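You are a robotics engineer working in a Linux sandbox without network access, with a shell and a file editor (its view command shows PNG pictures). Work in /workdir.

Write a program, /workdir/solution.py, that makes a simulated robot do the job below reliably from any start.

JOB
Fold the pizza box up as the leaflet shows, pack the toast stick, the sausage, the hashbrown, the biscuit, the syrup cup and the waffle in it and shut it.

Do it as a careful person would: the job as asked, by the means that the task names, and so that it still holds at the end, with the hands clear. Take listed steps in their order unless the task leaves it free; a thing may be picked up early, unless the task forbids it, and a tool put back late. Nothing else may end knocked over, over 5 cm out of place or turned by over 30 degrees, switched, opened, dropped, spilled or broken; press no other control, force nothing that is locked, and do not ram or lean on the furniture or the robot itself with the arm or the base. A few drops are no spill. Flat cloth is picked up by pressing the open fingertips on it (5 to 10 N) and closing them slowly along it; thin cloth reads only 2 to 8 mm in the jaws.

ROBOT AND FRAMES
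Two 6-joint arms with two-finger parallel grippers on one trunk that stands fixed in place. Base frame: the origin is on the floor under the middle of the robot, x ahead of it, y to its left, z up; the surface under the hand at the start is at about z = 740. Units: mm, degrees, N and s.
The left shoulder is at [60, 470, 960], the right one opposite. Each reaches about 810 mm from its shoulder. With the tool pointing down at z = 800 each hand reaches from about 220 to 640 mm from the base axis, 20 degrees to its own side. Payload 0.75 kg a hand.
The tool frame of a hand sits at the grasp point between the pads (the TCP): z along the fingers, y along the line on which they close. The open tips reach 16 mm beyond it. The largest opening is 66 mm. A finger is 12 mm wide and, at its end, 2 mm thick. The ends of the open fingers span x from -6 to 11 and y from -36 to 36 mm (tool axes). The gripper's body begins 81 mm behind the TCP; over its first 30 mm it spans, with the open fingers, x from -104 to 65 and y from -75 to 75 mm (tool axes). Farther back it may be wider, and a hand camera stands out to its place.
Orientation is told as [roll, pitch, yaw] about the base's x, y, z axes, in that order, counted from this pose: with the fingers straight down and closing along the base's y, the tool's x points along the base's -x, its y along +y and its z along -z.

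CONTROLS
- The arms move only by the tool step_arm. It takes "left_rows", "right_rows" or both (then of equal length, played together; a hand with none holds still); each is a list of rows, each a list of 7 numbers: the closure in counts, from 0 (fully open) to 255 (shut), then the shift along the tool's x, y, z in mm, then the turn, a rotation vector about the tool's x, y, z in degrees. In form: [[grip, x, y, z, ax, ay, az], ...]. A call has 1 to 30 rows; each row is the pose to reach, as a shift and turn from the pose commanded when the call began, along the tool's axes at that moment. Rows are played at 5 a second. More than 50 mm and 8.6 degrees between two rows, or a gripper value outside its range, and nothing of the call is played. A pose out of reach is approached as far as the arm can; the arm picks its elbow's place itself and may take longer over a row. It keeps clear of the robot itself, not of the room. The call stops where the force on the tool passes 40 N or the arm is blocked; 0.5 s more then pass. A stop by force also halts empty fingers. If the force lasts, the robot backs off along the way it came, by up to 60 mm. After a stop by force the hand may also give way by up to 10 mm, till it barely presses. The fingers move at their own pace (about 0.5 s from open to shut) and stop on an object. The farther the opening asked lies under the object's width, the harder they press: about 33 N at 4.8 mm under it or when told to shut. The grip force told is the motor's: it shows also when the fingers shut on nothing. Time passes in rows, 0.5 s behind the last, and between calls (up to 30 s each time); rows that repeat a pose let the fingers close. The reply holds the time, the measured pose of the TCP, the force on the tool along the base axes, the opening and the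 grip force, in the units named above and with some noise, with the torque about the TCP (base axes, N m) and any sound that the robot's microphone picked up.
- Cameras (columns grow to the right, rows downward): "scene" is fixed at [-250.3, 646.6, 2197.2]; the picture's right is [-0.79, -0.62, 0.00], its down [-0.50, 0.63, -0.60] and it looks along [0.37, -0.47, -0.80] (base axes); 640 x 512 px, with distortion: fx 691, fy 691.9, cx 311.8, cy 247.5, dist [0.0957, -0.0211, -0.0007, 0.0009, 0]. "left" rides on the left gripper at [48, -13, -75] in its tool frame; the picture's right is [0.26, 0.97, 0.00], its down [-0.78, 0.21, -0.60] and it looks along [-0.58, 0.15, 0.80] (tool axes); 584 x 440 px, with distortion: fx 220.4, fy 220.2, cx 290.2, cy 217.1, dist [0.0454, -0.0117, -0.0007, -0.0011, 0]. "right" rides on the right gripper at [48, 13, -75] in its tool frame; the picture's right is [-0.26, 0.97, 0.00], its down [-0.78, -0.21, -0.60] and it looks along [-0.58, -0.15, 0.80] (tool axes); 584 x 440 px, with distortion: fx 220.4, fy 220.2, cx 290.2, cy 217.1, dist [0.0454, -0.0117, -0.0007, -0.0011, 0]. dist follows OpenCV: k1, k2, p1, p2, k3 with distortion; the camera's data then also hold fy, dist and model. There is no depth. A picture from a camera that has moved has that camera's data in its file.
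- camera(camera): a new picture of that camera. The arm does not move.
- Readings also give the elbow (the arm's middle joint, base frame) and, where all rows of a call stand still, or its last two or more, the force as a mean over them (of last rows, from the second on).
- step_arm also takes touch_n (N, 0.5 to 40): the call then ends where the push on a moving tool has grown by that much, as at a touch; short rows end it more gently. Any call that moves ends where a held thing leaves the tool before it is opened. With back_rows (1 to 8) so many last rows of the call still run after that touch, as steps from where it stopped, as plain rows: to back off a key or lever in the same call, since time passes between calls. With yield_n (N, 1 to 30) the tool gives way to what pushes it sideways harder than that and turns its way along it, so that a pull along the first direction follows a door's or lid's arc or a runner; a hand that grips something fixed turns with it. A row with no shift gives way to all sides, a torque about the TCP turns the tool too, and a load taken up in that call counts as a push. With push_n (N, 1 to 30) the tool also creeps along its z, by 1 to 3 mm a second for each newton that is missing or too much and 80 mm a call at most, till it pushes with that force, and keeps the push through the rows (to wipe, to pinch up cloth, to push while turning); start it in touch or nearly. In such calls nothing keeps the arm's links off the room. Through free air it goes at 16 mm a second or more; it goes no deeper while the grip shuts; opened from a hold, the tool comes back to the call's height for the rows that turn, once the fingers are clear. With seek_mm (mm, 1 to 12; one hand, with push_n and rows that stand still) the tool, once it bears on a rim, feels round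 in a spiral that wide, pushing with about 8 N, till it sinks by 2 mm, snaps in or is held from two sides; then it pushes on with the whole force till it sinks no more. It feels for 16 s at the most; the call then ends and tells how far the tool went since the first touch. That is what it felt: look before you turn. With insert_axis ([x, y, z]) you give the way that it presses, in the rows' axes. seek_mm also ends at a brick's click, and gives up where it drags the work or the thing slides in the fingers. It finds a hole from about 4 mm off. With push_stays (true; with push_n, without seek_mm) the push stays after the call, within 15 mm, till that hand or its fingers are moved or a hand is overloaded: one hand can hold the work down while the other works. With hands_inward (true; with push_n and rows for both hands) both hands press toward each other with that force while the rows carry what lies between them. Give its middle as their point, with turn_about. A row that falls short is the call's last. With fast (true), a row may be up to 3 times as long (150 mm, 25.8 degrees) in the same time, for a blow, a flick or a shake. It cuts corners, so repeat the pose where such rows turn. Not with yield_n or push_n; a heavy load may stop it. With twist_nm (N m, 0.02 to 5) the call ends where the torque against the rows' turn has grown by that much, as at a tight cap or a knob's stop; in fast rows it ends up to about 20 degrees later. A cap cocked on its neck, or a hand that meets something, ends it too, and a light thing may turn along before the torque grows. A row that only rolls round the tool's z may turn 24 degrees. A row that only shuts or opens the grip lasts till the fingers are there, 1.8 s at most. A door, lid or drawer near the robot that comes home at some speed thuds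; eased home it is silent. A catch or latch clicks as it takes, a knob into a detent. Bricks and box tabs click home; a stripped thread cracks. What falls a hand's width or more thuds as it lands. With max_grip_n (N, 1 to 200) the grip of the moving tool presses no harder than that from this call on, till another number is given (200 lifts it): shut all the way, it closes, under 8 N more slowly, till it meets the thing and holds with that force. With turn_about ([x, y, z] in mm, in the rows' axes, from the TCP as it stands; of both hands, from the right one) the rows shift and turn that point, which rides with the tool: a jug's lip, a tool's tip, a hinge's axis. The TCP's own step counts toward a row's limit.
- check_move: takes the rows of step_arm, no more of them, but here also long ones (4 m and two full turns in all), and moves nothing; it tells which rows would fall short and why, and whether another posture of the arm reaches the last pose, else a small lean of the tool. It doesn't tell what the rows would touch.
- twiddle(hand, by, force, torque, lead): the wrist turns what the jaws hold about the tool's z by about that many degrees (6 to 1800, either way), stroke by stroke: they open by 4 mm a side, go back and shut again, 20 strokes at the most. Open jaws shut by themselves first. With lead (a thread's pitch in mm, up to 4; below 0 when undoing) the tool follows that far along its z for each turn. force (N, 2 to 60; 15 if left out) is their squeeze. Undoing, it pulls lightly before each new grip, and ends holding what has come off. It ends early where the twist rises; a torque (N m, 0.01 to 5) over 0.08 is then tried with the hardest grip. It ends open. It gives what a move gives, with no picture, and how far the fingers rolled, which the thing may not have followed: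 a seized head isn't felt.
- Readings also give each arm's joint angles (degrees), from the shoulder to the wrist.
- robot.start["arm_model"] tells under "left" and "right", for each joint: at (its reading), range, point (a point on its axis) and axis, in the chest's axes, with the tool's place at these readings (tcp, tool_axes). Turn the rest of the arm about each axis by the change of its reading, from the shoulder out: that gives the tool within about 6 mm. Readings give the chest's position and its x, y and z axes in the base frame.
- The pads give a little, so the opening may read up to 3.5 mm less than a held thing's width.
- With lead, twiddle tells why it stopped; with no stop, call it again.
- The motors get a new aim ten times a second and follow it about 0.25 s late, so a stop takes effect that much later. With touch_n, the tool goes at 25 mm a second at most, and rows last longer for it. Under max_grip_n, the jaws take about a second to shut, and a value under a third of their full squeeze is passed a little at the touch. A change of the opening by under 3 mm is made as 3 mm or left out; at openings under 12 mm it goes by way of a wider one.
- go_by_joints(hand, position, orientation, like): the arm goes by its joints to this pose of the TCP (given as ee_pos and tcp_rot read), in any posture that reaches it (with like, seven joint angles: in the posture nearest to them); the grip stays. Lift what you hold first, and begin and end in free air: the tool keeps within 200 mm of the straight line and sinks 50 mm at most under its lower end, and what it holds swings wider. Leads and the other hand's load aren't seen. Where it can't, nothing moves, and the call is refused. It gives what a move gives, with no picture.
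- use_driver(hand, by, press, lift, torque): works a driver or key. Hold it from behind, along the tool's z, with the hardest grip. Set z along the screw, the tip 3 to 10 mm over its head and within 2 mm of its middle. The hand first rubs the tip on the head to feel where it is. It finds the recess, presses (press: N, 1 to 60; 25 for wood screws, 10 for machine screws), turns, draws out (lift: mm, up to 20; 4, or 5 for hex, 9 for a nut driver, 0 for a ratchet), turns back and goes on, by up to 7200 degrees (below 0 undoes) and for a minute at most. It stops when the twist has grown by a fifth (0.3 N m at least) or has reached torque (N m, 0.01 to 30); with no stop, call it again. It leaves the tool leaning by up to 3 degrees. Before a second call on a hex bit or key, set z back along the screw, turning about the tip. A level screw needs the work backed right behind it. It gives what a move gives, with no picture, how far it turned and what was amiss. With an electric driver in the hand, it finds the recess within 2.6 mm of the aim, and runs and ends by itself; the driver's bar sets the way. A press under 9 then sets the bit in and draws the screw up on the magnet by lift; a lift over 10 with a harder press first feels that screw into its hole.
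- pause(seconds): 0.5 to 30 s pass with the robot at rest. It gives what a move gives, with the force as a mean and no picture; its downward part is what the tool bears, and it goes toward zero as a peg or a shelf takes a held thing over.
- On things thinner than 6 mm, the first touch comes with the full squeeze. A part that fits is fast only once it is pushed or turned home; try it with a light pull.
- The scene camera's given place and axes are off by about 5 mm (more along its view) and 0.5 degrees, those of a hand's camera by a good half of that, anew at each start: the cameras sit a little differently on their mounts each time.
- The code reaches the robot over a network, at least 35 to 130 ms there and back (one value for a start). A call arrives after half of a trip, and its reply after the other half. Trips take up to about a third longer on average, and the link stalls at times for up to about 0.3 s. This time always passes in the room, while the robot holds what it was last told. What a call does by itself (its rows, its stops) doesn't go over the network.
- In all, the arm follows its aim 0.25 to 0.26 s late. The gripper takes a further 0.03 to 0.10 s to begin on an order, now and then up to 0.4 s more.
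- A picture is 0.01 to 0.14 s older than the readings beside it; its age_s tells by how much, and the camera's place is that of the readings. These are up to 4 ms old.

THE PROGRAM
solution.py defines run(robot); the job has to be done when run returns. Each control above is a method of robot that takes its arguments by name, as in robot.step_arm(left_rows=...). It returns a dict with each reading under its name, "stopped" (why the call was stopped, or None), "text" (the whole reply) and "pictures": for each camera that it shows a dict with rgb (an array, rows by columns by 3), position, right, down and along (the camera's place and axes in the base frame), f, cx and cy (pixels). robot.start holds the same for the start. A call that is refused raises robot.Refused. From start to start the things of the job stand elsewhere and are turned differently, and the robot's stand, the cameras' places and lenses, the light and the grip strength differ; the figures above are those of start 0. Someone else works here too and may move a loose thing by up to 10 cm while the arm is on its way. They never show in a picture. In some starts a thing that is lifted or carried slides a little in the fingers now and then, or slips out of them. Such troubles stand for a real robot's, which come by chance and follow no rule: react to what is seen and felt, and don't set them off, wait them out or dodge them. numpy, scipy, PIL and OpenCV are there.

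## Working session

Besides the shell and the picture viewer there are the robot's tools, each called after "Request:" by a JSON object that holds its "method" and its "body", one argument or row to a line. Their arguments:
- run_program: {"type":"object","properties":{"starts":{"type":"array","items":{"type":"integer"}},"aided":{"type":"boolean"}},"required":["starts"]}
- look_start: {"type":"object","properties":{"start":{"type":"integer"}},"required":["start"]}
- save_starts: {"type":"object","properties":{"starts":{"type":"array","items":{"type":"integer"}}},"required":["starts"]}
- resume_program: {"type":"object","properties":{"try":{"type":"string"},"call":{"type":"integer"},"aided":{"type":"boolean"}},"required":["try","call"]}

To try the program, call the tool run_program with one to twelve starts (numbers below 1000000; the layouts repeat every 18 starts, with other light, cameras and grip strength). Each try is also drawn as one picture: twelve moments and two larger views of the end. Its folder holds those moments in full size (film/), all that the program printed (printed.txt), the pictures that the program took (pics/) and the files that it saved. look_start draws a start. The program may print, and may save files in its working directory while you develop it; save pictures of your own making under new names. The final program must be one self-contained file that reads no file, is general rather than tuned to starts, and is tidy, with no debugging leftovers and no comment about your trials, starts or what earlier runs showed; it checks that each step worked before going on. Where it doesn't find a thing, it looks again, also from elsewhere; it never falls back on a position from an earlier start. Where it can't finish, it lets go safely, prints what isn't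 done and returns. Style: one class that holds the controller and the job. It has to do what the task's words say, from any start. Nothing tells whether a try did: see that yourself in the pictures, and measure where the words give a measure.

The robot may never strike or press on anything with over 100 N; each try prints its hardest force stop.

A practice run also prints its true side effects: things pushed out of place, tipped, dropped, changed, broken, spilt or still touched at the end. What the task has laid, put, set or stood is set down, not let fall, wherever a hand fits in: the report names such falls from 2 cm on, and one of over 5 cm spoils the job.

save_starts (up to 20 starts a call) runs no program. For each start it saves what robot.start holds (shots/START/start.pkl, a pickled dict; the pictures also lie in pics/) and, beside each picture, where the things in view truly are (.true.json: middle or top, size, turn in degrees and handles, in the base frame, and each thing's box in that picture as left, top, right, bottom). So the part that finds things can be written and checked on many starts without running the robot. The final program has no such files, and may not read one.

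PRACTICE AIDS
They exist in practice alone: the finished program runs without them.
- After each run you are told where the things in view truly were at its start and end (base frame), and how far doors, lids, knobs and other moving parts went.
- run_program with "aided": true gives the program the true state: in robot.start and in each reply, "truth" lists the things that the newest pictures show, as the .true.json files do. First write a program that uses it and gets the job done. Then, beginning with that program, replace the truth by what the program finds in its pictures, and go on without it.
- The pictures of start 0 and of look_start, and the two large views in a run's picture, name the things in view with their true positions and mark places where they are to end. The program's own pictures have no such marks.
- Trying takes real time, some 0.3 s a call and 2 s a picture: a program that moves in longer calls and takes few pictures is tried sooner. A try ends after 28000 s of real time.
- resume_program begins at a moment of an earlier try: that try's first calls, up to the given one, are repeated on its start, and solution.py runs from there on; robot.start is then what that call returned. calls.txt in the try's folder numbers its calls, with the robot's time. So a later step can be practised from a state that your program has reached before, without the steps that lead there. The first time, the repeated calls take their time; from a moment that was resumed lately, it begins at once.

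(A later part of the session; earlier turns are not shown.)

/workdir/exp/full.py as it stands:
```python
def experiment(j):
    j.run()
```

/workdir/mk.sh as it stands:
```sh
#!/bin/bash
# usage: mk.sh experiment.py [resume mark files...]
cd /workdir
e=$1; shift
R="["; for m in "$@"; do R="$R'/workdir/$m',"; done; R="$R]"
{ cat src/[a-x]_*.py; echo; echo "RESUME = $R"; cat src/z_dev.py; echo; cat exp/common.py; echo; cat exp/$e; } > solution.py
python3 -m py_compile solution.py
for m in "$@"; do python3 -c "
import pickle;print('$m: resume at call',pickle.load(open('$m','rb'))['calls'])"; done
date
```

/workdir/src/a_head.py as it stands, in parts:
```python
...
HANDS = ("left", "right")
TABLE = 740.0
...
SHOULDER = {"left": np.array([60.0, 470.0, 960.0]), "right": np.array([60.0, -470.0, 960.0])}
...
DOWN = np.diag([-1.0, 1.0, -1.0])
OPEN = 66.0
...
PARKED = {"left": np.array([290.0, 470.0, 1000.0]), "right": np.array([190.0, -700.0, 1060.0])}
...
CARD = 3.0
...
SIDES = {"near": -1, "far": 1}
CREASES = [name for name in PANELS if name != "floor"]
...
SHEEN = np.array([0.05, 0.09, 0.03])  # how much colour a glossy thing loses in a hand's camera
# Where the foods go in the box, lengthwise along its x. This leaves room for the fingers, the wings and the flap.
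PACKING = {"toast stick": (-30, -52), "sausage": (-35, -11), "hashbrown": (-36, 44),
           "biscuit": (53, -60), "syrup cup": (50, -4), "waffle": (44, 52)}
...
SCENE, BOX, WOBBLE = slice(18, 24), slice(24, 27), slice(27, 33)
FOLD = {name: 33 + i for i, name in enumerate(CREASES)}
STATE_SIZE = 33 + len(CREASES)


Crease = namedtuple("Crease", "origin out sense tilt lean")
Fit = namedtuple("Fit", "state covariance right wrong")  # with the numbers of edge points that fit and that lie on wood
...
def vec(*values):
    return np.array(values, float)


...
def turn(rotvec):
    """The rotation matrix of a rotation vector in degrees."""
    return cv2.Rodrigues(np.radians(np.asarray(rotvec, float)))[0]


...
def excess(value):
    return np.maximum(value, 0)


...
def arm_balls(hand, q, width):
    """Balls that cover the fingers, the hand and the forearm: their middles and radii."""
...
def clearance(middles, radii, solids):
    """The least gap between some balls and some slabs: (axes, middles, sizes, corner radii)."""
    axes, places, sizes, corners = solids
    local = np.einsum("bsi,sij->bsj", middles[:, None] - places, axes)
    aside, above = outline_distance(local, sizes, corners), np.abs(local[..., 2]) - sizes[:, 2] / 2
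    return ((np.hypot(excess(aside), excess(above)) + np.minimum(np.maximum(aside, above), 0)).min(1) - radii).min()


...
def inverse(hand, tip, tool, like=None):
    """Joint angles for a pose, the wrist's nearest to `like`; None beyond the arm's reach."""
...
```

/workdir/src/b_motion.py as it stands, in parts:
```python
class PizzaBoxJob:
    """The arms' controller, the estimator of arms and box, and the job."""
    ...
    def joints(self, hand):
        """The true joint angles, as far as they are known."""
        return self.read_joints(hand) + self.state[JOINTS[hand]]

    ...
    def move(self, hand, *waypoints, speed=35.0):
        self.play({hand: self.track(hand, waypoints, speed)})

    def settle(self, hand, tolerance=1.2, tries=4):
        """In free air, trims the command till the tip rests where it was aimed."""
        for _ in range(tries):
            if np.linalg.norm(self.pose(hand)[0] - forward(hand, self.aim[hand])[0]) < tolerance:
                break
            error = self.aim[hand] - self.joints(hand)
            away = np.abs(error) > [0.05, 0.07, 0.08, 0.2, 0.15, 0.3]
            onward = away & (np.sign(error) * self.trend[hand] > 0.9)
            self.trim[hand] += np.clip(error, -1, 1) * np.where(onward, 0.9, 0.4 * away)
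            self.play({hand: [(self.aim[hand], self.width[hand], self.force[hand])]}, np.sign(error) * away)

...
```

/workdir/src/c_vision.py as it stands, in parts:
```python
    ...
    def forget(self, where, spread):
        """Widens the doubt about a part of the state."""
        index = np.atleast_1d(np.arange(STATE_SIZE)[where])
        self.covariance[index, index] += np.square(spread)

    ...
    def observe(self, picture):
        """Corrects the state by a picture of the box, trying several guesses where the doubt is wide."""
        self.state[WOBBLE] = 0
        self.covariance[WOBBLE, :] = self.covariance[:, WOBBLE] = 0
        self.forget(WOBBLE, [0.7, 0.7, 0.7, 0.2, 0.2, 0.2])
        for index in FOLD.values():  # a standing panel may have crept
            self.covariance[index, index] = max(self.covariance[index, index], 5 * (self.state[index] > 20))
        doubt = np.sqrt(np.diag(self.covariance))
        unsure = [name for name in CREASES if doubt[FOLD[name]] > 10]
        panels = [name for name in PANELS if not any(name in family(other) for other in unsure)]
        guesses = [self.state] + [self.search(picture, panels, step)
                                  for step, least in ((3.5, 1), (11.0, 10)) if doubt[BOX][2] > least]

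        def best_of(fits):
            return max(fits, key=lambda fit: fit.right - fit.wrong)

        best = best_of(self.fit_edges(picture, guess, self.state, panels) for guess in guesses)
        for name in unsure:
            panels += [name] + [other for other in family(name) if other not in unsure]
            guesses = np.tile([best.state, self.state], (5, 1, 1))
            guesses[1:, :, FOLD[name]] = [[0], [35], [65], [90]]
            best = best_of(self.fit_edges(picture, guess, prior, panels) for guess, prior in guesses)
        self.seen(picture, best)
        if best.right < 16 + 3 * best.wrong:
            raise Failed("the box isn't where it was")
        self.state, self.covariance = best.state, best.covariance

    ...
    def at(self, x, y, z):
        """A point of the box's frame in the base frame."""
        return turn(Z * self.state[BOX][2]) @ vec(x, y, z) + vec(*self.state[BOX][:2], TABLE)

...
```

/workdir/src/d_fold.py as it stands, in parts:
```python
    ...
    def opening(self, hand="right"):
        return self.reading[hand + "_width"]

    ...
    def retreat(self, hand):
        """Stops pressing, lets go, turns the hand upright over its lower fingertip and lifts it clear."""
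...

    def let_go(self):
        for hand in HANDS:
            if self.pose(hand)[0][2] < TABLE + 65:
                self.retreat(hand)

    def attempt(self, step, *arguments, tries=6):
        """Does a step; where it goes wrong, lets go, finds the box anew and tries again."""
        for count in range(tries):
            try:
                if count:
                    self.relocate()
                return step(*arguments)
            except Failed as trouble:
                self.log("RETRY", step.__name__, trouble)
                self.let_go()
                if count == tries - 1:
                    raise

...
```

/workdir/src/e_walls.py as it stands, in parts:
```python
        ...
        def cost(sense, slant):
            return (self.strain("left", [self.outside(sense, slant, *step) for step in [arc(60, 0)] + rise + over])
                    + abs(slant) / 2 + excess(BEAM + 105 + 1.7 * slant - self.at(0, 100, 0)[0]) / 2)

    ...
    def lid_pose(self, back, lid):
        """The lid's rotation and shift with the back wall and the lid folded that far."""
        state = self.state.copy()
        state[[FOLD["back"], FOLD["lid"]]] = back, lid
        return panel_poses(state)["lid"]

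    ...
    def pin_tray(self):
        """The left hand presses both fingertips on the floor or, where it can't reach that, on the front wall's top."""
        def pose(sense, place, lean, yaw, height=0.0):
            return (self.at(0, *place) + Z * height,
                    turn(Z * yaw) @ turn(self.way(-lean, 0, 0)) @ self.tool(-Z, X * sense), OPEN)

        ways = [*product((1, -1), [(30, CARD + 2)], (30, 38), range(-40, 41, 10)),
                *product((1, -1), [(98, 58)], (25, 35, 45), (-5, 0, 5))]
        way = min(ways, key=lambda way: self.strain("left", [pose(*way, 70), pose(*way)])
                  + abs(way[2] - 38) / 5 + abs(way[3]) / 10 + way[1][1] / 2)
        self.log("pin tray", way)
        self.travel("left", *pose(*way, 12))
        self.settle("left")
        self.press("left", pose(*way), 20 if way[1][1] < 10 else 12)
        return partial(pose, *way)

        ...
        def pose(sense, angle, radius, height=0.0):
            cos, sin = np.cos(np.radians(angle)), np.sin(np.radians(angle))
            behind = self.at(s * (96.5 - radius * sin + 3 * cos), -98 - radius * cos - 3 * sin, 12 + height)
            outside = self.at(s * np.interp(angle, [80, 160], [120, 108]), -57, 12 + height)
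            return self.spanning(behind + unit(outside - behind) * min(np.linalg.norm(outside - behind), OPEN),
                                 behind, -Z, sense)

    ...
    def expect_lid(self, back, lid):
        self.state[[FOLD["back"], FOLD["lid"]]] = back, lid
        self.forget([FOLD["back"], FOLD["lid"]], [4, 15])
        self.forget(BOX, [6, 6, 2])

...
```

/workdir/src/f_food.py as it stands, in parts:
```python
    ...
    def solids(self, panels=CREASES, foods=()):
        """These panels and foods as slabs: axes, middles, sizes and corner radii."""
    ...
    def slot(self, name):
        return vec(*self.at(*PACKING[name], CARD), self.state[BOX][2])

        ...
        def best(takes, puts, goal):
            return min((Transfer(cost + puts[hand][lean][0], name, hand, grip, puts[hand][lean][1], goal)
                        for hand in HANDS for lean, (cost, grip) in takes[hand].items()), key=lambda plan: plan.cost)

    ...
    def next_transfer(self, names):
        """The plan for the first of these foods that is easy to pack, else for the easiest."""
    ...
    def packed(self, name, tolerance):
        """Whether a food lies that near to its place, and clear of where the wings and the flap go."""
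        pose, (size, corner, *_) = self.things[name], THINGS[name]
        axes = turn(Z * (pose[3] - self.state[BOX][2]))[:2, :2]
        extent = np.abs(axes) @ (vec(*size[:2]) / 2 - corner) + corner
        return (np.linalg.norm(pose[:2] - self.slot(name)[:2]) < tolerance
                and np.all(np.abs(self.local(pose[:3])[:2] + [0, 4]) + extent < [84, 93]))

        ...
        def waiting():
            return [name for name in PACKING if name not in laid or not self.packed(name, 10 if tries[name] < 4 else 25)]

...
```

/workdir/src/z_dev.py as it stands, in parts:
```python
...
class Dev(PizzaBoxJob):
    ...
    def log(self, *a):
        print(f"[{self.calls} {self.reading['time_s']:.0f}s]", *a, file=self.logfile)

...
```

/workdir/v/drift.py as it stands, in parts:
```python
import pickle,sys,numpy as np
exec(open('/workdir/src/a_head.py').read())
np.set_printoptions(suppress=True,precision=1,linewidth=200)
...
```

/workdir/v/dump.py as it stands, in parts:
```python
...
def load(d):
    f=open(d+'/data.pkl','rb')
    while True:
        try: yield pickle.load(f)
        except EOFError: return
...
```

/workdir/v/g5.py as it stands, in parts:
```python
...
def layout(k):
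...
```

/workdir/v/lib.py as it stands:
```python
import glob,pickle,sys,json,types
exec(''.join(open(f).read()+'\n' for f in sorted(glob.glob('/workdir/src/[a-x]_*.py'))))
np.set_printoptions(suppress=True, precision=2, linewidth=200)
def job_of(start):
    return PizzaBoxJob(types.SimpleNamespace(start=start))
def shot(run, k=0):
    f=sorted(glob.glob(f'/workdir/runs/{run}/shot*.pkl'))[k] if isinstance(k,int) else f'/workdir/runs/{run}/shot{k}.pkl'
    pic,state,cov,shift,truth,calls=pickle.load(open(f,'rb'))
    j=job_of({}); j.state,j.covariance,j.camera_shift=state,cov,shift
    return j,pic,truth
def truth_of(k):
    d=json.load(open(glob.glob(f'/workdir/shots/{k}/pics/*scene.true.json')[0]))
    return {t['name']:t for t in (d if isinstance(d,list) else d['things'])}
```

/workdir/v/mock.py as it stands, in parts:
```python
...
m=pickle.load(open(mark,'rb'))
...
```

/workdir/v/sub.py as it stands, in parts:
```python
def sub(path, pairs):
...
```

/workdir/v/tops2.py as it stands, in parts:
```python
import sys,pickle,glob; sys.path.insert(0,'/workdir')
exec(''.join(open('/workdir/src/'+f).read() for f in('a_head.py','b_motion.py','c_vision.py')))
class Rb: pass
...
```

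```bash
cd /workdir && python3 -c "
import pickle,glob,numpy as np
np.set_printoptions(suppress=True,precision=1,linewidth=200)
T={'left':[],'right':[]}
for f in sorted(glob.glob('runs/0[4-7]*/mark_*.pkl')):
    try: m=pickle.load(open(f,'rb'))
    except Exception as e: continue
    for h in T:
        if 'trim' in m and m['trim'][h].any(): T[h].append(m['trim'][h])
for h in T:
    a=np.unique(np.array(T[h]),axis=0); print(h,len(a))
    for p in (2,10,50,90,98): print(p,np.percentile(a,p,axis=0))
"; cat v/mock.py; cat v/g5.py | head -40
```

```text
left 26
2 [-0.9 -0.1 -0.4 -0.3 -0.3 -0.6]
10 [-0.8 -0.  -0.3 -0.2 -0.2 -0.1]
50 [-0.   0.2 -0.   0.1 -0.   0.2]
90 [0.2 0.9 0.5 0.5 0.1 1.9]
98 [0.4 1.1 0.7 0.8 0.1 2.7]
right 70
2 [-0.2 -0.2 -0.2 -2.9 -0.6 -0.3]
10 [-0.1 -0.1 -0.1 -0.4 -0.3 -0.1]
50 [ 0.   0.   0.   0.  -0.   0.1]
90 [0.2 1.1 0.3 0.1 0.1 0.3]
98 [1.3 2.  1.  0.3 0.3 1.9]
"""Dry run of solution.py: ideal arms, no pictures. usage: mock.py mark.pkl [seed]"""
import sys,os,types,pickle,random
os.makedirs('/tmp/mock',exist_ok=True)
mark=os.path.abspath(sys.argv[1]); os.chdir('/tmp/mock')
random.seed(int(sys.argv[2]) if len(sys.argv)>2 else 0)
exec(open('/workdir/solution.py').read())
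class Mock(Dev):
    def call(self, control, **a):
        r=dict(self.reading,stopped=None,text=''); self.calls+=1
        for h in HANDS:
            if control=='step_arm' and h+'_rows' in a:
                rows=a[h+'_rows']; assert 1<=len(rows)<=30
                r['time_s']+=0.2*len(rows)+0.5
                q=self.aim[h]-self.state[JOINTS[h]]; tip,tool=forward(h,q)
                r[h+'_ee_pos']=list(tip-tool@TIP); r[h+'_tcp_rot']=list(to_rpy(tool)); r[h+'_joint angles']=list(np.insert(q,2,0))
                r[h+'_contact_force']=list(-self.force[h])
                w=OPEN*(1-rows[-1][0]/255)
                r[h+'_width']=min(OPEN,max(w+(9 if 28<w<58 and random.random()<0.9 else 0),2.5))
        if control=='pause': r['time_s']+=a['seconds']
        self.reading=r; return r
    def look(self,camera='right'): self.covariance=np.diag(np.minimum(np.diag(self.covariance),1))
    def peek(self,*a): pass
    def tell(self,*a): pass
    def angles(self): return {}
    def snap(self,*a): pass
    def get_ready(self): pass
    def sync(self,*a): pass
    def survey_left(self): pass
    def shoot(self,name): return dict(name=name)
    def observe(self,p): self.look()
    def spotted(self,*a): pass
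    def match(self,name,picture,near,span):
        if name not in self.things:
            t=self.truth[name.replace('board','serving board')]; self.things[name]=vec(*t['centre'][:2],t['foot_top_z'][0],t['yaw'])
        return 0.5,self.things[name].copy()
    def sight(self,name,picture,near,span):
        self.match(name,picture,near,span); return True
    def grip(self,hand,width,rows=1):
        super().grip(hand,width,rows)
        if self.squeeze==4 and width==0: self.reading[hand+'_width']=self.food_width
    def pick_up(self,plan):
        self.food_width=THINGS[plan.name].size[1]; return super().pick_up(plan)
m=pickle.load(open(mark,'rb'))
j=Mock(types.SimpleNamespace(start=m['reading']),[mark])
try: experiment(j)
except Exception: print(traceback.format_exc()[-900:])
print('calls',j.calls,'time',round(j.reading['time_s']))
exec(open('/workdir/v/lib.py').read())
import time
ARR={'toast stick':(0,-115,2),'sausage':(-10,-55,-3),'hashbrown':(-45,25,88),'biscuit':(45,25,0),'syrup cup':(-45,120,0),'waffle':(45,112,3)}
PizzaBoxJob.log=lambda *a:None
def layout(k):
    st=pickle.load(open(f'/workdir/shots/{k}/start.pkl','rb')); j=job_of(st); t={}
    for f in glob.glob(f'/workdir/shots/{k}/pics/*.true.json'):
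        d=json.load(open(f)); t.update({x['name']:x for x in (d if isinstance(d,list) else d['things'])})
    if 'serving board' in t: b=t['serving board']; c,yaw=vec(*b['centre']),b['yaw']
    else:
        n=next(n for n in ARR if n in t); yaw=t[n]['yaw']-ARR[n][2]; c=vec(*t[n]['centre'])-turn(Z*yaw)@vec(*ARR[n][:2],0)
    j.things={n:vec(*(c+turn(Z*yaw)@vec(*a[:2],0))[:2],752,yaw+a[2]) for n,a in ARR.items()}; j.things['board']=vec(*c[:2],740,yaw)
    p=dict(st['pictures']['scene'],name='scene'); j.find_blank(p)
    fs=[d for d in sorted(glob.glob('/workdir/runs/068_*')) if int(d[-3:])%18==k]
    if fs:
        p=pickle.load(open(sorted(glob.glob(fs[0]+'/shot*.pkl'))[0],'rb'))[0]; j.map_table([p])
    else:
        j.map_table([p]); edge=int(np.median([np.argmax(j.support[:,i]>0) for i in range(130,170)]))
        g=np.stack(np.meshgrid(*[MAP_CORNER[i]+np.arange(0,MAP_SIZE[i],MAP_STEP) for i in (0,1)],indexing='ij'),-1)
        bd=outline_distance((g-c[:2])@turn(Z*yaw)[:2,:2],(190,300),0)<0
        left=(g[...,1]>-120)&(g[...,0]<edge*5+410)
        j.room=depth_map(((j.room>0)|left)&~bd); j.support=depth_map(((j.support>0)|left&(g[...,0]>edge*5))&~bd)
    j.covariance[:]=np.eye(STATE_SIZE)*0.1
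    for h in HANDS: j.aim[h]=inverse(h,PARKED[h],DOWN)
    j.pose=lambda h:(PARKED[h],DOWN)
    return j
if __name__=='__main__':
  if sys.argv[1]=='B': PACKING.update({"toast stick": (-30, -52), "sausage": (-35, -11), "hashbrown": (-36, 44),"biscuit": (54, -60), "syrup cup": (50, -4), "waffle": (44, 53)})
  for k in eval(sys.argv[2]):
    j=layout(k); t0=time.time()
    for n in CREASES: j.state[FOLD[n]]=0 if n in('back','lid') else 65 if n=='flap' else 90
    for _ in range(3): j.state[BOX]=j.best_place([j.back_cost])[0]
    j.state[FOLD['back']],j.state[FOLD['lid']]=35,30
    out=[]
    waiting=list(PACKING)
    for _ in range(20):
        if not waiting: break
        try: pl=j.next_transfer(waiting)
        except Failed as e: out.append('FAIL'+str(e)); break
        n=pl.name; j.things[n]=pl.goal; done=np.array_equal(pl.goal,j.slot(n))
```

```bash
cd /workdir && cp -r src src_old11 && cat > /tmp/ed.py <<'E'
exec(open('/workdir/v/sub.py').read())
sub('b_motion.py',[("            self.trim[hand] += np.clip(error, -1, 1) * np.where(onward, 0.9, 0.4 * away)\n",
"            self.trim[hand] = np.clip(self.trim[hand] + error * np.where(onward, 0.9, 0.4 * away), -0.7, 0.7)\n")])
sub('c_vision.py',[("""            guesses = np.tile([best.state, self.state], (5, 1, 1))
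            guesses[1:, :, FOLD[name]] = [[0], [35], [65], [90]]
""","""            folds, angles = (LID, LID_POSES) if name == "lid" else ([FOLD[name]], [[0], [35], [65], [90]])
            guesses = np.tile([best.state, self.state], (len(angles) + 1, 1, 1))
            guesses[1:, :, folds] = np.array(angles)[:, None]
""")])
sub('a_head.py',[("STATE_SIZE = 33 + len(CREASES)\n","""STATE_SIZE = 33 + len(CREASES)
LID = [FOLD["back"], FOLD["lid"]]
LID_POSES = [(0, 0), (30, 30), (52, 38), (75, 45), (88, 62), (88, 91)]  # the back wall's and the lid's folds, from flat to shut
""")])
s=open('/workdir/src/e_walls.py').read().replace('[[FOLD["back"], FOLD["lid"]]]','[LID]').replace('self.forget([FOLD["back"], FOLD["lid"]], [4, 15])','self.forget(LID, [5, 15])'); open('/workdir/src/e_walls.py','w').write(s)
sub('e_walls.py',[(("        ways = [*product((1, -1), [(30, CARD + 2)]","        self.log(\"pin tray\", way)"),
"""        def cost(way):
            strain = self.strain("left", [pose(*way, 70), pose(*way)])
            if strain == np.inf:
                return strain
            middles, radii = (part[12:] for part in arm_balls("left", inverse("left", *pose(*way)[:2]), OPEN))
            gap = min(clearance(middles, radii, walls), (middles[:, 2] - radii).min() - TABLE - 22)
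            return strain + 4 * excess(12 - gap) + abs(way[2] - 38) / 5 + abs(way[3]) / 10 + way[1][1] / 2

        walls = self.solids(["front", "inner", *SIDES])
        way = min([*product((1, -1), [(20, CARD + 2), (45, CARD + 2)], (22, 30, 38), range(-40, 41, 10)),
                   *product((1, -1), [(98, 58)], (25, 35, 45), (-5, 0, 5))], key=cost)
""")])
sub('d_fold.py',[(("    def let_go(self):","    def attempt("),'''    def withdraw(self, hand):
        """Lets go and draws the hand back along its fingers."""
        tip, tool = self.pose(hand)
        self.aim[hand], self.effort[hand] = self.joints(hand), np.zeros(6)
        width = min(self.opening(hand) + 25 * (self.opening(hand) > 0.8), OPEN)
        self.move(hand, (tip, tool, width))
        with suppress(Failed):
            self.move(hand, (tip - tool[:, 2] * 65, tool), speed=12)

    def let_go(self):
        """Frees both hands from whatever they hold or touch."""
        for hand in HANDS:
            tip = self.pose(hand)[0]
            self.trim[hand] = np.zeros(6)
            if tip[2] < TABLE + 65 and self.opening(hand) > 0.8:
                self.retreat(hand)
            elif np.linalg.norm(tip - PARKED[hand]) > 30:
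                self.withdraw(hand)

''')])
E
python3 /tmp/ed.py; cat v/sub.py; grep -n "pin tray" -B12 -A6 src/e_walls.py; grep -E "look scene" runs/072_start12/log.txt | tail -6 | cut -c1-200; ls /tmp/mock/state*.pkl | wc -l
```

```text
def sub(path, pairs):
    path='/workdir/src/'+path
    s=open(path).read()
    for a,b in pairs:
        if isinstance(a,tuple):
            i=s.index(a[0]); k=s.index(a[1],i) if a[1] else len(s); s=s[:i]+b+s[k:]
        else:
            assert s.count(a)==1,(path,a,s.count(a)); s=s.replace(a,b)
    open(path,'w').write(s)
161-
162-        def cost(way):
163-            strain = self.strain("left", [pose(*way, 70), pose(*way)])
164-            if strain == np.inf:
165-                return strain
166-            middles, radii = (part[12:] for part in arm_balls("left", inverse("left", *pose(*way)[:2]), OPEN))
167-            gap = min(clearance(middles, radii, walls), (middles[:, 2] - radii).min() - TABLE - 22)
168-            return strain + 4 * excess(12 - gap) + abs(way[2] - 38) / 5 + abs(way[3]) / 10 + way[1][1] / 2
169-
170-        walls = self.solids(["front", "inner", *SIDES])
171-        way = min([*product((1, -1), [(20, CARD + 2), (45, CARD + 2)], (22, 30, 38), range(-40, 41, 10)),
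172-                   *product((1, -1), [(98, 58)], (25, 35, 45), (-5, 0, 5))], key=cost)
173:        self.log("pin tray", way)
174-        self.travel("left", *pose(*way, 12))
175-        self.settle("left")
176-        self.press("left", pose(*way), 20 if way[1][1] < 10 else 12)
177-        return partial(pose, *way)
178-
179-    def tuck_ear(self, side):
[881 1908s] look scene 203/0 d [-0.8 -3.9 -0.7] 
[887 1928s] look scene 206/0 d [-1.  -4.1 -0.6] 
[911 1981s] look scene 219/0 d [-0.9 -4.1 -0.6] 
[936 2028s] look scene 221/0 d [-0.9 -4.4 -0.5] 
[960 2073s] look scene 209/0 d [-1.5 -4.4 -0.3] 
[1007 2179s] look scene 131/3 d [-0.7 -5.9 -0.2] lid=90~2/nan
17
```

```bash
cd /workdir && cat > /tmp/ed.py <<'E'
exec(open('/workdir/v/sub.py').read())
sub('e_walls.py',[("""            middles, radii = (part[12:] for part in arm_balls("left", inverse("left", *pose(*way)[:2]), OPEN))
            gap = min(clearance(middles, radii, walls), (middles[:, 2] - radii).min() - TABLE - 22)
""","""            middles, radii = arm_balls("left", inverse("left", *pose(*way)[:2]), OPEN)
            gap = min(clearance(middles[6:], radii[6:], walls), (middles[:, 2] - radii)[12:].min() - TABLE - 22)
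""")])
E
python3 /tmp/ed.py; cat > v/t7.py <<'E'
exec(open('/workdir/v/lib.py').read())
import time
PizzaBoxJob.seen=lambda s,p,f: print('  fit',f.right,f.wrong,f.state[LID],np.sqrt(np.diag(f.covariance))[LID])
for run,k in (('072_start12','1007'),('073_start12','0737'),('073_start12','0697'),('072_start12','0960')):
    j,pic,truth=shot(run,k); print(run,k,j.state[LID],[(n,t.get('now'),t['call']) for n,t in truth.items() if n in('pizza box lid','pizza box back wall')])
    j.expect_lid(88,91); j.forget(BOX,[12,12,4]); t=time.time()
    try: j.observe(pic)
    except Failed as e: print(e)
    print(round(time.time()-t,1))
    if k=='1007': cv2.imwrite('v/a.png',pic['rgb'][...,::-1])
E
python3 v/t7.py
cat > v/g7.py <<'E'
exec(open('/workdir/v/g5.py').read().split("if __name__")[0])
A=dict(PACKING)
ALT={'A':{n:(*p,0) for n,p in A.items()},
 'B':{"toast stick":(-52,-42,90),"sausage":(-12,-50,90),"hashbrown":(42,-52,90),"biscuit":(-52,52,0),"syrup cup":(-4,18,0),"waffle":(48,52,0)},
 'C':{"toast stick":(30,-55,0),"sausage":(35,-14,0),"hashbrown":(36,44,0),"biscuit":(-53,-60,0),"syrup cup":(-50,-4,0),"waffle":(-44,52,0)},
 'D':{n:(*A[n],0) for n in ("toast stick","biscuit","sausage","syrup cup","hashbrown","waffle")}}
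def slot(self,name): return vec(*self.at(*PACKING[name][:2],CARD),self.state[BOX][2]+PACKING[name][2])
PizzaBoxJob.slot=slot
for k in eval(sys.argv[2]):
  for key in sys.argv[1]:
    PACKING.clear(); PACKING.update(ALT[key])
    j=layout(k); j.state=pickle.load(open(f'/tmp/mock/state{k}.pkl','rb')); j.state[LID]=30,30
    out=[]; waiting=list(PACKING); tot=0
    for _ in range(20):
        if not waiting: break
        try: pl=j.next_transfer(waiting)
        except Failed as e: out.append('FAIL'); break
        n=pl.name; j.things[n]=pl.goal; done=np.array_equal(pl.goal,j.slot(n))
        if done: waiting.remove(n); out.append(f"{n[:2]}{pl.hand[0].upper()}{pl.cost:.0f}/{pl.put[1]}"); tot+=pl.cost
        else: out.append('*')
    print(k,key,round(tot),*out,flush=True)
E
(timeout 500 python3 v/g7.py ABCD '[0,1,2,3,4,8,10]' > /tmp/g7a.txt &  timeout 500 python3 v/g7.py ABCD '[11,12,13,14,15,16,17]' > /tmp/g7b.txt; wait); cat /tmp/g7a.txt /tmp/g7b.txt
```

```text
072_start12 1007 [88. 91.] [('pizza box lid', 53.6, 1005), ('pizza box back wall', 58.8, 1005)]
  fit 174 7 [38.92 35.77] [3.25 3.75]
2.6
073_start12 0737 [88. 91.] [('pizza box lid', 91.7, 735), ('pizza box back wall', 87.9, 735)]
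  fit 154 0 [85.52 93.28] [2.14 2.94]
2.7
073_start12 0697 [35. 30.] [('pizza box lid', 31.3, 695), ('pizza box back wall', 30.2, 695)]
  fit 232 0 [26.46 34.69] [4.44 5.08]
2.8
072_start12 0960 [29.82 24.03] [('pizza box lid', 30.3, 908), ('pizza box back wall', 22.7, 953)]
  fit 219 0 [30.88 23.12] [3.16 3.67]
2.6
0 A 165 toR18/-12 saR22/22 * haR27/12 biR15/-12 * syR9/-12 waR74/-32
0 B 153 toR14/-12 saR18/-22 * haR15/-12 biR16/12 * syR9/0 waR81/32
0 C 160 toR14/-12 saR22/22 * haR27/-12 biR15/12 * syR9/0 waR74/-32
0 D 165 toR18/-12 biR15/-12 saR22/22 * syR9/-12 * haR27/12 waR74/-32
1 A 197 toL50/12 saL19/22 haL19/0 biL37/40 syL18/-22 waL54/-12
1 B 156 toL16/12 saL20/22 haL60/-32 biL4/0 syL11/-12 waL46/0
1 C 145 * toR7/0 saL49/12 haL28/12 * biR7/12 syL11/12 waL43/0
1 D 189 toL50/12 biL28/40 saL19/22 syL18/-22 haL19/0 waL54/-12
2 A 224 * toR1/0 saR76/32 * haR45/-32 * biR20/-22 syR16/-22 * waR67/-22
2 B 127 * toR1/0 * saR0/0 * haR32/-32 * biR19/-22 syR16/-22 * waR59/-22
2 C 234 * toR1/0 saR73/32 * haR43/-32 * biR21/32 syR16/-22 waL80/32
2 D 202 * toR1/0 * biR6/12 saR76/32 syR16/-22 * haR36/-22 * waR67/-22
3 A 202 toR42/0 * saR16/22 * haR33/12 * biR16/22 * syR15/-22 waL80/32
3 B 201 toR42/0 * saR16/-22 * haR21/12 * biR16/-22 syL25/32 waL81/32
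3 C 189 toR42/0 * saR16/22 * haR33/12 * biR16/22 * syR16/-22 waL67/22
3 D 193 toR42/0 * biR6/12 * saR16/22 * syR15/-22 * haR33/12 waL80/32
4 A 139 * toR1/0 * saR6/0 * haR15/0 syR25/-32 waR68/-22 * biR24/-32
4 B 96 * toR1/0 * saR5/0 * haR3/0 * biR1/0 syR24/-32 waR61/-22
4 C 169 * toR1/0 * saR6/0 * haR63/0 * biR7/12 syR25/-32 waL67/-22
4 D 148 * toR1/0 * biR6/12 * saR6/0 syR25/-32 waR54/-22 * haR56/32
8 A 118 toR1/0 saR7/0 haR45/-22 biR22/32 * syR2/0 * waR42/0
8 B 95 toR1/0 saR6/0 haR25/-22 biR22/-32 * syR1/0 * waR39/0
8 C 134 toR1/0 saR7/0 haR45/-22 biR22/32 * syR4/0 * waR55/0
8 D 118 toR1/0 biR22/32 saR7/0 * syR2/0 haR45/-22 * waR42/0
10 A 199 toR29/-32 saR29/-32 * haR38/22 biR19/22 * syR15/-22 waL69/-22
10 B 164 toR28/-32 saR26/-32 * haR3/0 biR19/-22 syL28/40 waL60/-22
10 C 195 toR27/-32 saR28/-32 * haR37/-22 biR19/22 * syR16/-22 waL68/-22
10 D 184 toR29/-32 biR19/22 saR29/-32 * syR0/0 * haR38/22 waL69/-22
11 A 302 * toR1/0 * saR1/0 haL174/-22 biR36/40 syR24/-32 waR66/-22
11 B 139 * toR1/0 * saR0/0 biR28/40 syR23/-32 waR59/-22 * haR29/22
11 C 178 * toR1/0 * saR1/0 * haR51/0 biR40/40 syR23/-32 waL61/12
11 D 228 * toR1/0 biR27/40 * saR1/0 syR24/-32 * haR109/40 waR66/-22
12 A 118 * toR6/0 * saR4/0 * haR19/0 * biR7/12 * syR4/0 waL78/-32
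12 B 131 * toR6/0 * saR4/0 * haR7/0 * biR5/0 syL31/40 waL78/-32
12 C 108 * toR6/0 * saR5/0 * haR19/0 * biR7/12 * syR4/0 waL68/-22
12 D 118 * toR6/0 * biR7/12 * saR4/0 * syR4/0 * haR19/0 waL78/-32
13 A 175 toR60/-32 * saR5/0 * haR20/0 * biR7/12 * syR4/0 waL79/-32
13 B 193 toR65/-32 * saR4/0 * haR9/0 * biR5/0 syL32/40 waL79/-32
13 C 167 toR64/-32 * saR5/0 * haR20/0 * biR7/12 * syR4/0 waL67/-22
13 D 175 toR60/-32 * biR7/12 * saR5/0 * syR4/0 * haR20/0 waL79/-32
14 A 166 * toR1/0 * saR32/-32 * haR26/12 * biR7/12 * syR23/-32 waL77/-32
14 B 165 * toR1/0 * saR25/-32 * haR32/-32 * biR2/0 syL29/40 waL77/-32
14 C 203 * toR1/0 * saR33/-32 * haR47/-32 * biR23/32 * syR23/-32 waL77/-32
14 D 167 * toR1/0 * biR6/12 * saR32/-32 * syR0/0 * haR51/-32 waL77/-32
15 A 140 toR17/22 saR17/-12 haR21/0 biR17/22 syR2/0 waR65/-22
15 B 113 toR18/12 saR11/-12 haR6/0 biR18/22 syR2/0 waR57/-22
15 C 132 toR18/12 saR11/-12 haR18/0 biR17/22 syR2/0 waR65/-22
15 D 140 toR17/22 biR17/22 saR17/-12 syR2/0 haR21/0 waR65/-22
16 A 94 * toR2/0 * saR2/0 * haR16/0 * biR7/-12 * syR1/0 waL66/-22
16 B 113 * toR1/0 * saR1/0 * haR4/0 * biR9/12 syL40/40 waL58/-22
16 C 103 * toR2/0 * saR2/0 * haR16/0 * biR8/12 * syR1/0 waL74/-22
16 D 94 * toR2/0 * biR7/-12 * saR2/0 * syR1/0 * haR16/0 waL66/-22
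17 A 107 * toR8/0 * saR8/0 * haR22/0 * biR9/12 * syR8/0 * waR53/0
17 B 87 * toR8/0 * saR7/0 * haR10/0 * biR8/0 * syR7/0 * waR47/-12
17 C 104 * toR8/0 * saR8/0 * haR25/0 * biR9/12 * syR7/0 * waR47/0
17 D 107 * toR8/0 * biR9/12 * saR8/0 * syR8/0 * haR22/0 * waR53/0
```

```bash
cd /workdir && python3 - <<'E'
s=open('v/g7.py').read()
s=s.replace(" 'C':",""" 'E':{"toast stick":(-55,-40,90),"sausage":(55,-46,90),"hashbrown":(-3,15,90),"biscuit":(53,53,0),"syrup cup":(-56,54,0),"waffle":(1,-61,0)},
 'F':{"toast stick":(55,-40,90),"sausage":(-55,-46,90),"hashbrown":(3,15,90),"biscuit":(-53,53,0),"syrup cup":(56,54,0),"waffle":(-1,-61,0)},
 'G':{"toast stick":(-55,-41,90),"sausage":(-15,-49,90),"hashbrown":(42,-51,90),"biscuit":(-53,53,0),"syrup cup":(-6,21,0),"waffle":(51,40,0)},
 'C':""")
open('v/g7.py','w').write(s)
E
(timeout 500 python3 v/g7.py EFG '[0,1,2,3,4,8,10]' > /tmp/g7a.txt &  timeout 500 python3 v/g7.py EFG '[11,12,13,14,15,16,17]' > /tmp/g7b.txt; wait); cat /tmp/g7a.txt /tmp/g7b.txt | sort -k2,2 -s
```

```text
0 E 113 toR31/-12 saR19/-22 * haR11/-12 biR14/-12 * syR12/22 waR25/32
1 E 122 toL33/12 * saR9/0 haL12/12 biL31/-12 syL14/12 waL24/32
2 E 93 * toR17/0 * saR0/0 * haR22/-32 * biR19/-22 syR16/-22 * waR18/-22
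3 E 151 toR58/0 * saR17/12 haL29/40 * biR16/-22 * syR16/-22 * waR16/22
4 E 198 * toR17/0 * saR5/0 haL34/40 biL98/32 syR25/-32 waR19/-22
8 E 78 toR18/0 saR6/0 haR19/-22 biR21/-32 * syR12/22 * waR2/0
10 E 201 toR46/-32 saR28/-32 haL33/40 biR18/-22 * syR16/-22 waR60/32
11 E 118 * toR17/0 * saR0/0 haL27/32 biR33/40 syR23/-32 waR17/-22
12 E 75 * toR23/0 * saR4/0 haL29/40 * biR7/-12 * syR9/-12 * waR4/0
13 E 142 toR83/-32 * saR4/0 haL36/40 * biR7/-12 * syR9/-12 * waR4/0
14 E 132 * toR17/0 * saR27/-32 * haR23/-32 * biR23/-32 * syR23/-32 * waR18/-22
15 E 95 toR35/12 saR11/-12 haR3/0 biR17/-22 syR13/22 waR16/-22
16 E 37 * toR18/0 * saR1/0 * haR1/0 * biR7/-12 * syR9/12 * waR1/0
17 E 65 * toR24/0 * saR7/0 * haR7/0 * biR11/-12 * syR9/-12 * waR7/0
0 F 112 toR31/-12 saR19/-22 * haR11/-12 biR16/22 * syR9/-12 waR25/32
1 F 158 toL58/-32 saL18/22 haL12/12 biL9/0 syL37/-12 waL24/32
2 F 93 * toR17/0 * saR0/0 * haR22/-32 * biR19/-22 syR16/-22 * waR18/-22
3 F 138 toR58/0 * saR16/22 * haR16/-22 * biR16/-22 * syR16/-22 * waR16/22
4 F 228 * toR17/0 * saR5/0 haL68/40 biL93/-32 syR25/-32 waR19/-22
8 F 72 toR18/0 saR6/0 haR19/-22 biR22/-32 * syR7/-12 * waR2/0
10 F 200 toR46/-32 saR27/-32 haL32/40 biR19/-22 * syR15/-22 waR60/32
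11 F 116 * toR17/0 * saR0/0 haL27/32 biR28/40 syR26/-32 waR17/-22
12 F 75 * toR23/0 * saR4/0 haL30/40 * biR7/-12 * syR9/-12 * waR4/0
13 F 145 toR85/-32 * saR4/0 haL36/40 * biR7/-12 * syR9/-12 * waR4/0
14 F 131 * toR17/0 * saR26/-32 * haR23/-32 * biR23/-32 * syR23/-32 * waR18/-22
15 F 89 toR35/12 saR11/-12 haR3/0 biR18/22 syR6/-12 waR16/-22
16 F 37 * toR18/0 * saR1/0 * haR1/0 * biR9/12 * syR7/-12 * waR1/0
17 F 65 * toR24/0 * saR7/0 * haR7/0 * biR9/-12 * syR11/-12 * waR7/0
0 G 135 toR31/-12 saR18/-22 * haR15/-12 biR16/22 * syR9/0 waR46/32
1 G 158 toL33/12 saL20/22 haL60/-32 biL9/0 syL10/-12 waL27/12
2 G 119 * toR17/0 * saR0/0 * haR32/-32 * biR19/-22 syR16/-22 * waR34/-22
3 G 166 toR58/0 * saR16/-22 * haR21/12 * biR16/-22 syL24/32 * waR30/12
4 G 92 * toR17/0 * saR5/0 * haR3/0 * biR6/-12 syR24/-32 waR35/-22
8 G 86 toR18/0 saR6/0 haR25/-22 biR22/-32 * syR1/0 * waR14/0
10 G 198 toR46/-32 saR26/-32 * haR3/0 biR19/-22 syL27/32 waR77/-32
11 G 131 * toR17/0 * saR0/0 biR28/40 syR23/-32 waR33/-22 * haR29/22
12 G 83 * toR23/0 * saR4/0 * haR7/0 * biR7/-12 syL27/32 * waR16/0
13 G 146 toR83/-32 * saR4/0 * haR9/0 * biR7/-12 syL29/40 * waR16/0
14 G 155 * toR17/0 * saR25/-32 * haR32/-32 * biR7/-12 syL40/40 * waR34/-22
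15 G 114 toR35/12 saR11/-12 haR6/0 biR18/22 syR2/0 waR41/-22
16 G 76 * toR18/0 * saR1/0 * haR4/0 * biR9/12 syL31/32 * waR13/0
17 G 81 * toR24/0 * saR7/0 * haR10/0 * biR9/-12 * syR7/0 * waR23/0
```

```bash
cd /workdir && cat > /tmp/ed.py <<'E'
exec(open('/workdir/v/sub.py').read())
sub('a_head.py',[(("# Where the foods go in the box","CARRY ="),'''# Where the foods go in the box, lengthwise along its y. This leaves room for the fingers, the wings and the flap.
PACKING = {"toast stick": (-52, -41), "sausage": (-12, -49), "hashbrown": (43, -51),
           "biscuit": (-53, 53), "syrup cup": (-6, 23), "waffle": (51, 40)}
''')])
sub('f_food.py',[("CARD), self.state[BOX][2])","CARD), self.state[BOX][2] + 90)"),("[:2] + [0, 4]) + extent < [84, 93]","[:2] + [0, 8]) + extent < [84, 94]")])
E
python3 /tmp/ed.py; ./mk.sh full.py; df -h /workdir | tail -1; du -sh runs; (python3 v/mockall.py '[0,4,8]' > /tmp/m1.txt & python3 v/mockall.py '[1,11,12]' > /tmp/m2.txt; wait); cat /tmp/m1.txt /tmp/m2.txt | cut -c1-330; grep -h "pin tray" /tmp/mock/log{0,4,8,1,11,12}.txt
```

```text
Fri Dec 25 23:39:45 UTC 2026
/dev/vda        252G  4.1G   78G   5% /
2.5G	runs
The box is folded, packed and shut.
0 t 1173 shifts 7 front [ 310 -232   -9] 659 back [ 323 -215   32] 636 shut:(array([0., 1., 0.]), -15) [0. 1. 0.] -45 -48 65 1 7 | toR14 saR18 haL63 haR21 biR16 syL63 syR9 waR46
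The box is folded, packed and shut.
4 t 1267 shifts 8 front [ 342 -154    0] 595 back [ 392 -150    5] 612 shut:(array([0., 1., 0.]), 0) [0. 1. 0.] 0 -48 65 0 0 | toL74 toR1 saL51 saR5 haL129 haR9 biL72 biR6 syR24 waR35
The box is folded, packed and shut.
8 t 1187 shifts 7 front [ 319 -236   -2] 661 back [ 309 -206   32] 623 RETRY:fold_easiest the right hand can't reach [ 484. -735.  760.] shut:(array([0., 1., 0.]), 0) [0. 1. 0.] -45 -48 65 4 21 | toR1 saR6 haR31 biR22 syL43 syR1 waL55 waR14
The box is folded, packed and shut.
1 t 1093 shifts 9 front [345 -91   3] 540 back [395 -39   3] 525 shut:(array([0., 1., 0.]), 0) [0. 1. 0.] 0 -48 65 0 0 | toL16 saL20 haL60 biL9 syL10 waL27
The box is folded, packed and shut.
11 t 1244 shifts 9 front [ 351 -225   -2] 664 back [ 387 -132    3] 596 shut:(array([0., 1., 0.]), 0) [0. 1. 0.] 0 -48 65 0 0 | toL64 toR1 saL58 saR0 biR28 syR23 waR33 haL85 haR35
The box is folded, packed and shut.
12 t 1307 shifts 9 front [ 341 -154   -2] 597 back [ 367 -161    9] 607 shut:(array([0., 1., 0.]), 0) [0. 1. 0.] 0 -48 65 0 1 | toL55 toR6 saL49 saR4 haL57 haR12 biL56 biR7 syL28 waL68 waR16
[277 681s] pin tray (1, (98, 58), 25, -5)
[288 714s] pin tray (1, (98, 58), 35, 0)
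[285 701s] pin tray (1, (98, 58), 25, -5)
[285 705s] pin tray (1, (45, 5.0), 22, 0)
[288 714s] pin tray (-1, (20, 5.0), 30, 10)
[297 738s] pin tray (1, (98, 58), 35, 0)
```

```bash
cd /workdir && cat > v/g8.py <<'E'
exec(open('/workdir/v/g5.py').read().split("if __name__")[0])
for k in (0,4,8,12,11):
    j=layout(k); j.state=pickle.load(open(f'/tmp/mock/state{k}.pkl','rb')); self=j
    j.pose=lambda h:(j.at(0,-200,150),DOWN)
    def pose(sense, place, lean, yaw, height=0.0):
        return (self.at(*place) + Z * height, turn(Z * yaw) @ turn(self.way(-lean, 0, 0)) @ self.tool(-Z, X * sense), OPEN)
    walls = self.solids(["front", "inner", *SIDES]); R=[]
    for way in product((1,-1),[(x,y,5) for x in (0,-20,20) for y in (10,22,34,46)],(22,30,38),range(-40,41,10)):
        strain = self.strain("left", [pose(*way, 70), pose(*way)])
        if strain==np.inf: continue
        m,r=arm_balls("left", inverse("left", *pose(*way)[:2]), OPEN)
        g=(clearance(m[6:12],r[6:12],walls),clearance(m[12:],r[12:],walls),(m[:,2]-r)[12:].min()-TABLE-22)
        R.append((strain+4*excess(10-min(g)),way,round(strain),np.round(g)))
    print(k,round(np.linalg.norm((j.at(0,30,0)-SHOULDER['left'])[:2])))
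    for r in sorted(R,key=lambda r:r[0])[:4]: print('  ',round(r[0]),*r[1:])
    if k==12: print([r for r in R if r[1]==(1,(0,34,5),38,10)])
E
python3 v/g8.py
```

```text
0 705
   83 (1, (20, 46, 5), 38, -10) 13 [-7.  5. 14.]
   87 (1, (20, 46, 5), 38, 0) 23 [-6.  7. 14.]
   89 (1, (0, 46, 5), 38, -10) 19 [-7.  5. 14.]
   89 (-1, (20, 46, 5), 38, 0) 24 [-6.  7. -2.]
4 677
   16 (-1, (-20, 34, 5), 30, 0) 16 [14. 14. 17.]
   25 (-1, (-20, 22, 5), 30, 10) 25 [11. 14. 17.]
   27 (1, (-20, 46, 5), 22, 10) 16 [ 7. 15. 40.]
   31 (1, (-20, 34, 5), 30, 0) 15 [14.  6. 27.]
8 692
   50 (1, (20, 46, 5), 30, 0) 24 [ 3. 14. 27.]
   54 (1, (20, 34, 5), 38, 0) 30 [ 4.  5. 14.]
   58 (-1, (20, 46, 5), 30, 0) 31 [ 3. 14. 17.]
   58 (1, (20, 46, 5), 30, -10) 14 [-1. 14. 27.]
12 674
   15 (-1, (-20, 34, 5), 30, 0) 15 [14. 14. 17.]
   17 (-1, (0, 34, 5), 30, 0) 17 [14. 14. 17.]
   18 (-1, (-20, 22, 5), 30, 0) 18 [16. 15. 17.]
   22 (-1, (-20, 46, 5), 22, 0) 22 [13. 21. 34.]
[(np.float64(60.9711950585846), (1, (0, 34, 5), 38, 10), 11, array([-3.,  5., 14.]))]
11 659
   12 (-1, (-20, 34, 5), 30, 0) 12 [14. 14. 17.]
   13 (1, (-20, 46, 5), 22, 0) 13 [13. 16. 40.]
   13 (-1, (-20, 22, 5), 30, 10) 13 [11. 14. 17.]
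   14 (-1, (-20, 46, 5), 22, 0) 14 [13. 21. 34.]
```

```bash
cd /workdir && cat > /tmp/ed.py <<'E'
exec(open('/workdir/v/sub.py').read())
sub('e_walls.py',[("self.at(0, *place) + Z * height,","self.at(*place) + Z * height,"),
(("            return strain + 4 * excess(12 - gap)","        self.log(\"pin tray\""),
"""            return strain + 3 * excess(9 - gap) + abs(way[3]) / 10 + way[1][1] / 5 + 1.6 * way[1][2]

        walls = self.solids(["front", "inner", *SIDES])
        way = min([*product((1, -1), product((-20, 0, 20), (22, 34, 46), [CARD + 2]), (22, 30, 38), range(-30, 31, 10)),
                   *product((1, -1), [(0, 98, 58)], (25, 35, 45), (-5, 0, 5))], key=cost)
"""),("20 if way[1][1] < 10 else 12","20 if way[1][2] < 10 else 12")])
E
python3 /tmp/ed.py; ./mk.sh full.py;(python3 v/mockall.py '[0,4,8]' x > /tmp/m1.txt & python3 v/mockall.py '[1,11,12]' x > /tmp/m2.txt; wait); grep -c "is folded" /tmp/m1.txt /tmp/m2.txt; grep -h "pin tray" /tmp/mock/log{0,4,8,1,11,12}.txt
```

```text
/tmp/m1.txt:3
/tmp/m2.txt:3
[277 681s] pin tray (1, (20, 46, 5.0), 38, -10)
[288 714s] pin tray (-1, (-20, 34, 5.0), 30, 0)
[285 701s] pin tray (1, (20, 46, 5.0), 30, 0)
[285 705s] pin tray (-1, (-20, 22, 5.0), 30, 0)
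[288 714s] pin tray (-1, (-20, 22, 5.0), 30, 10)
[297 738s] pin tray (-1, (-20, 34, 5.0), 30, 0)
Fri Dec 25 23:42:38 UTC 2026
```

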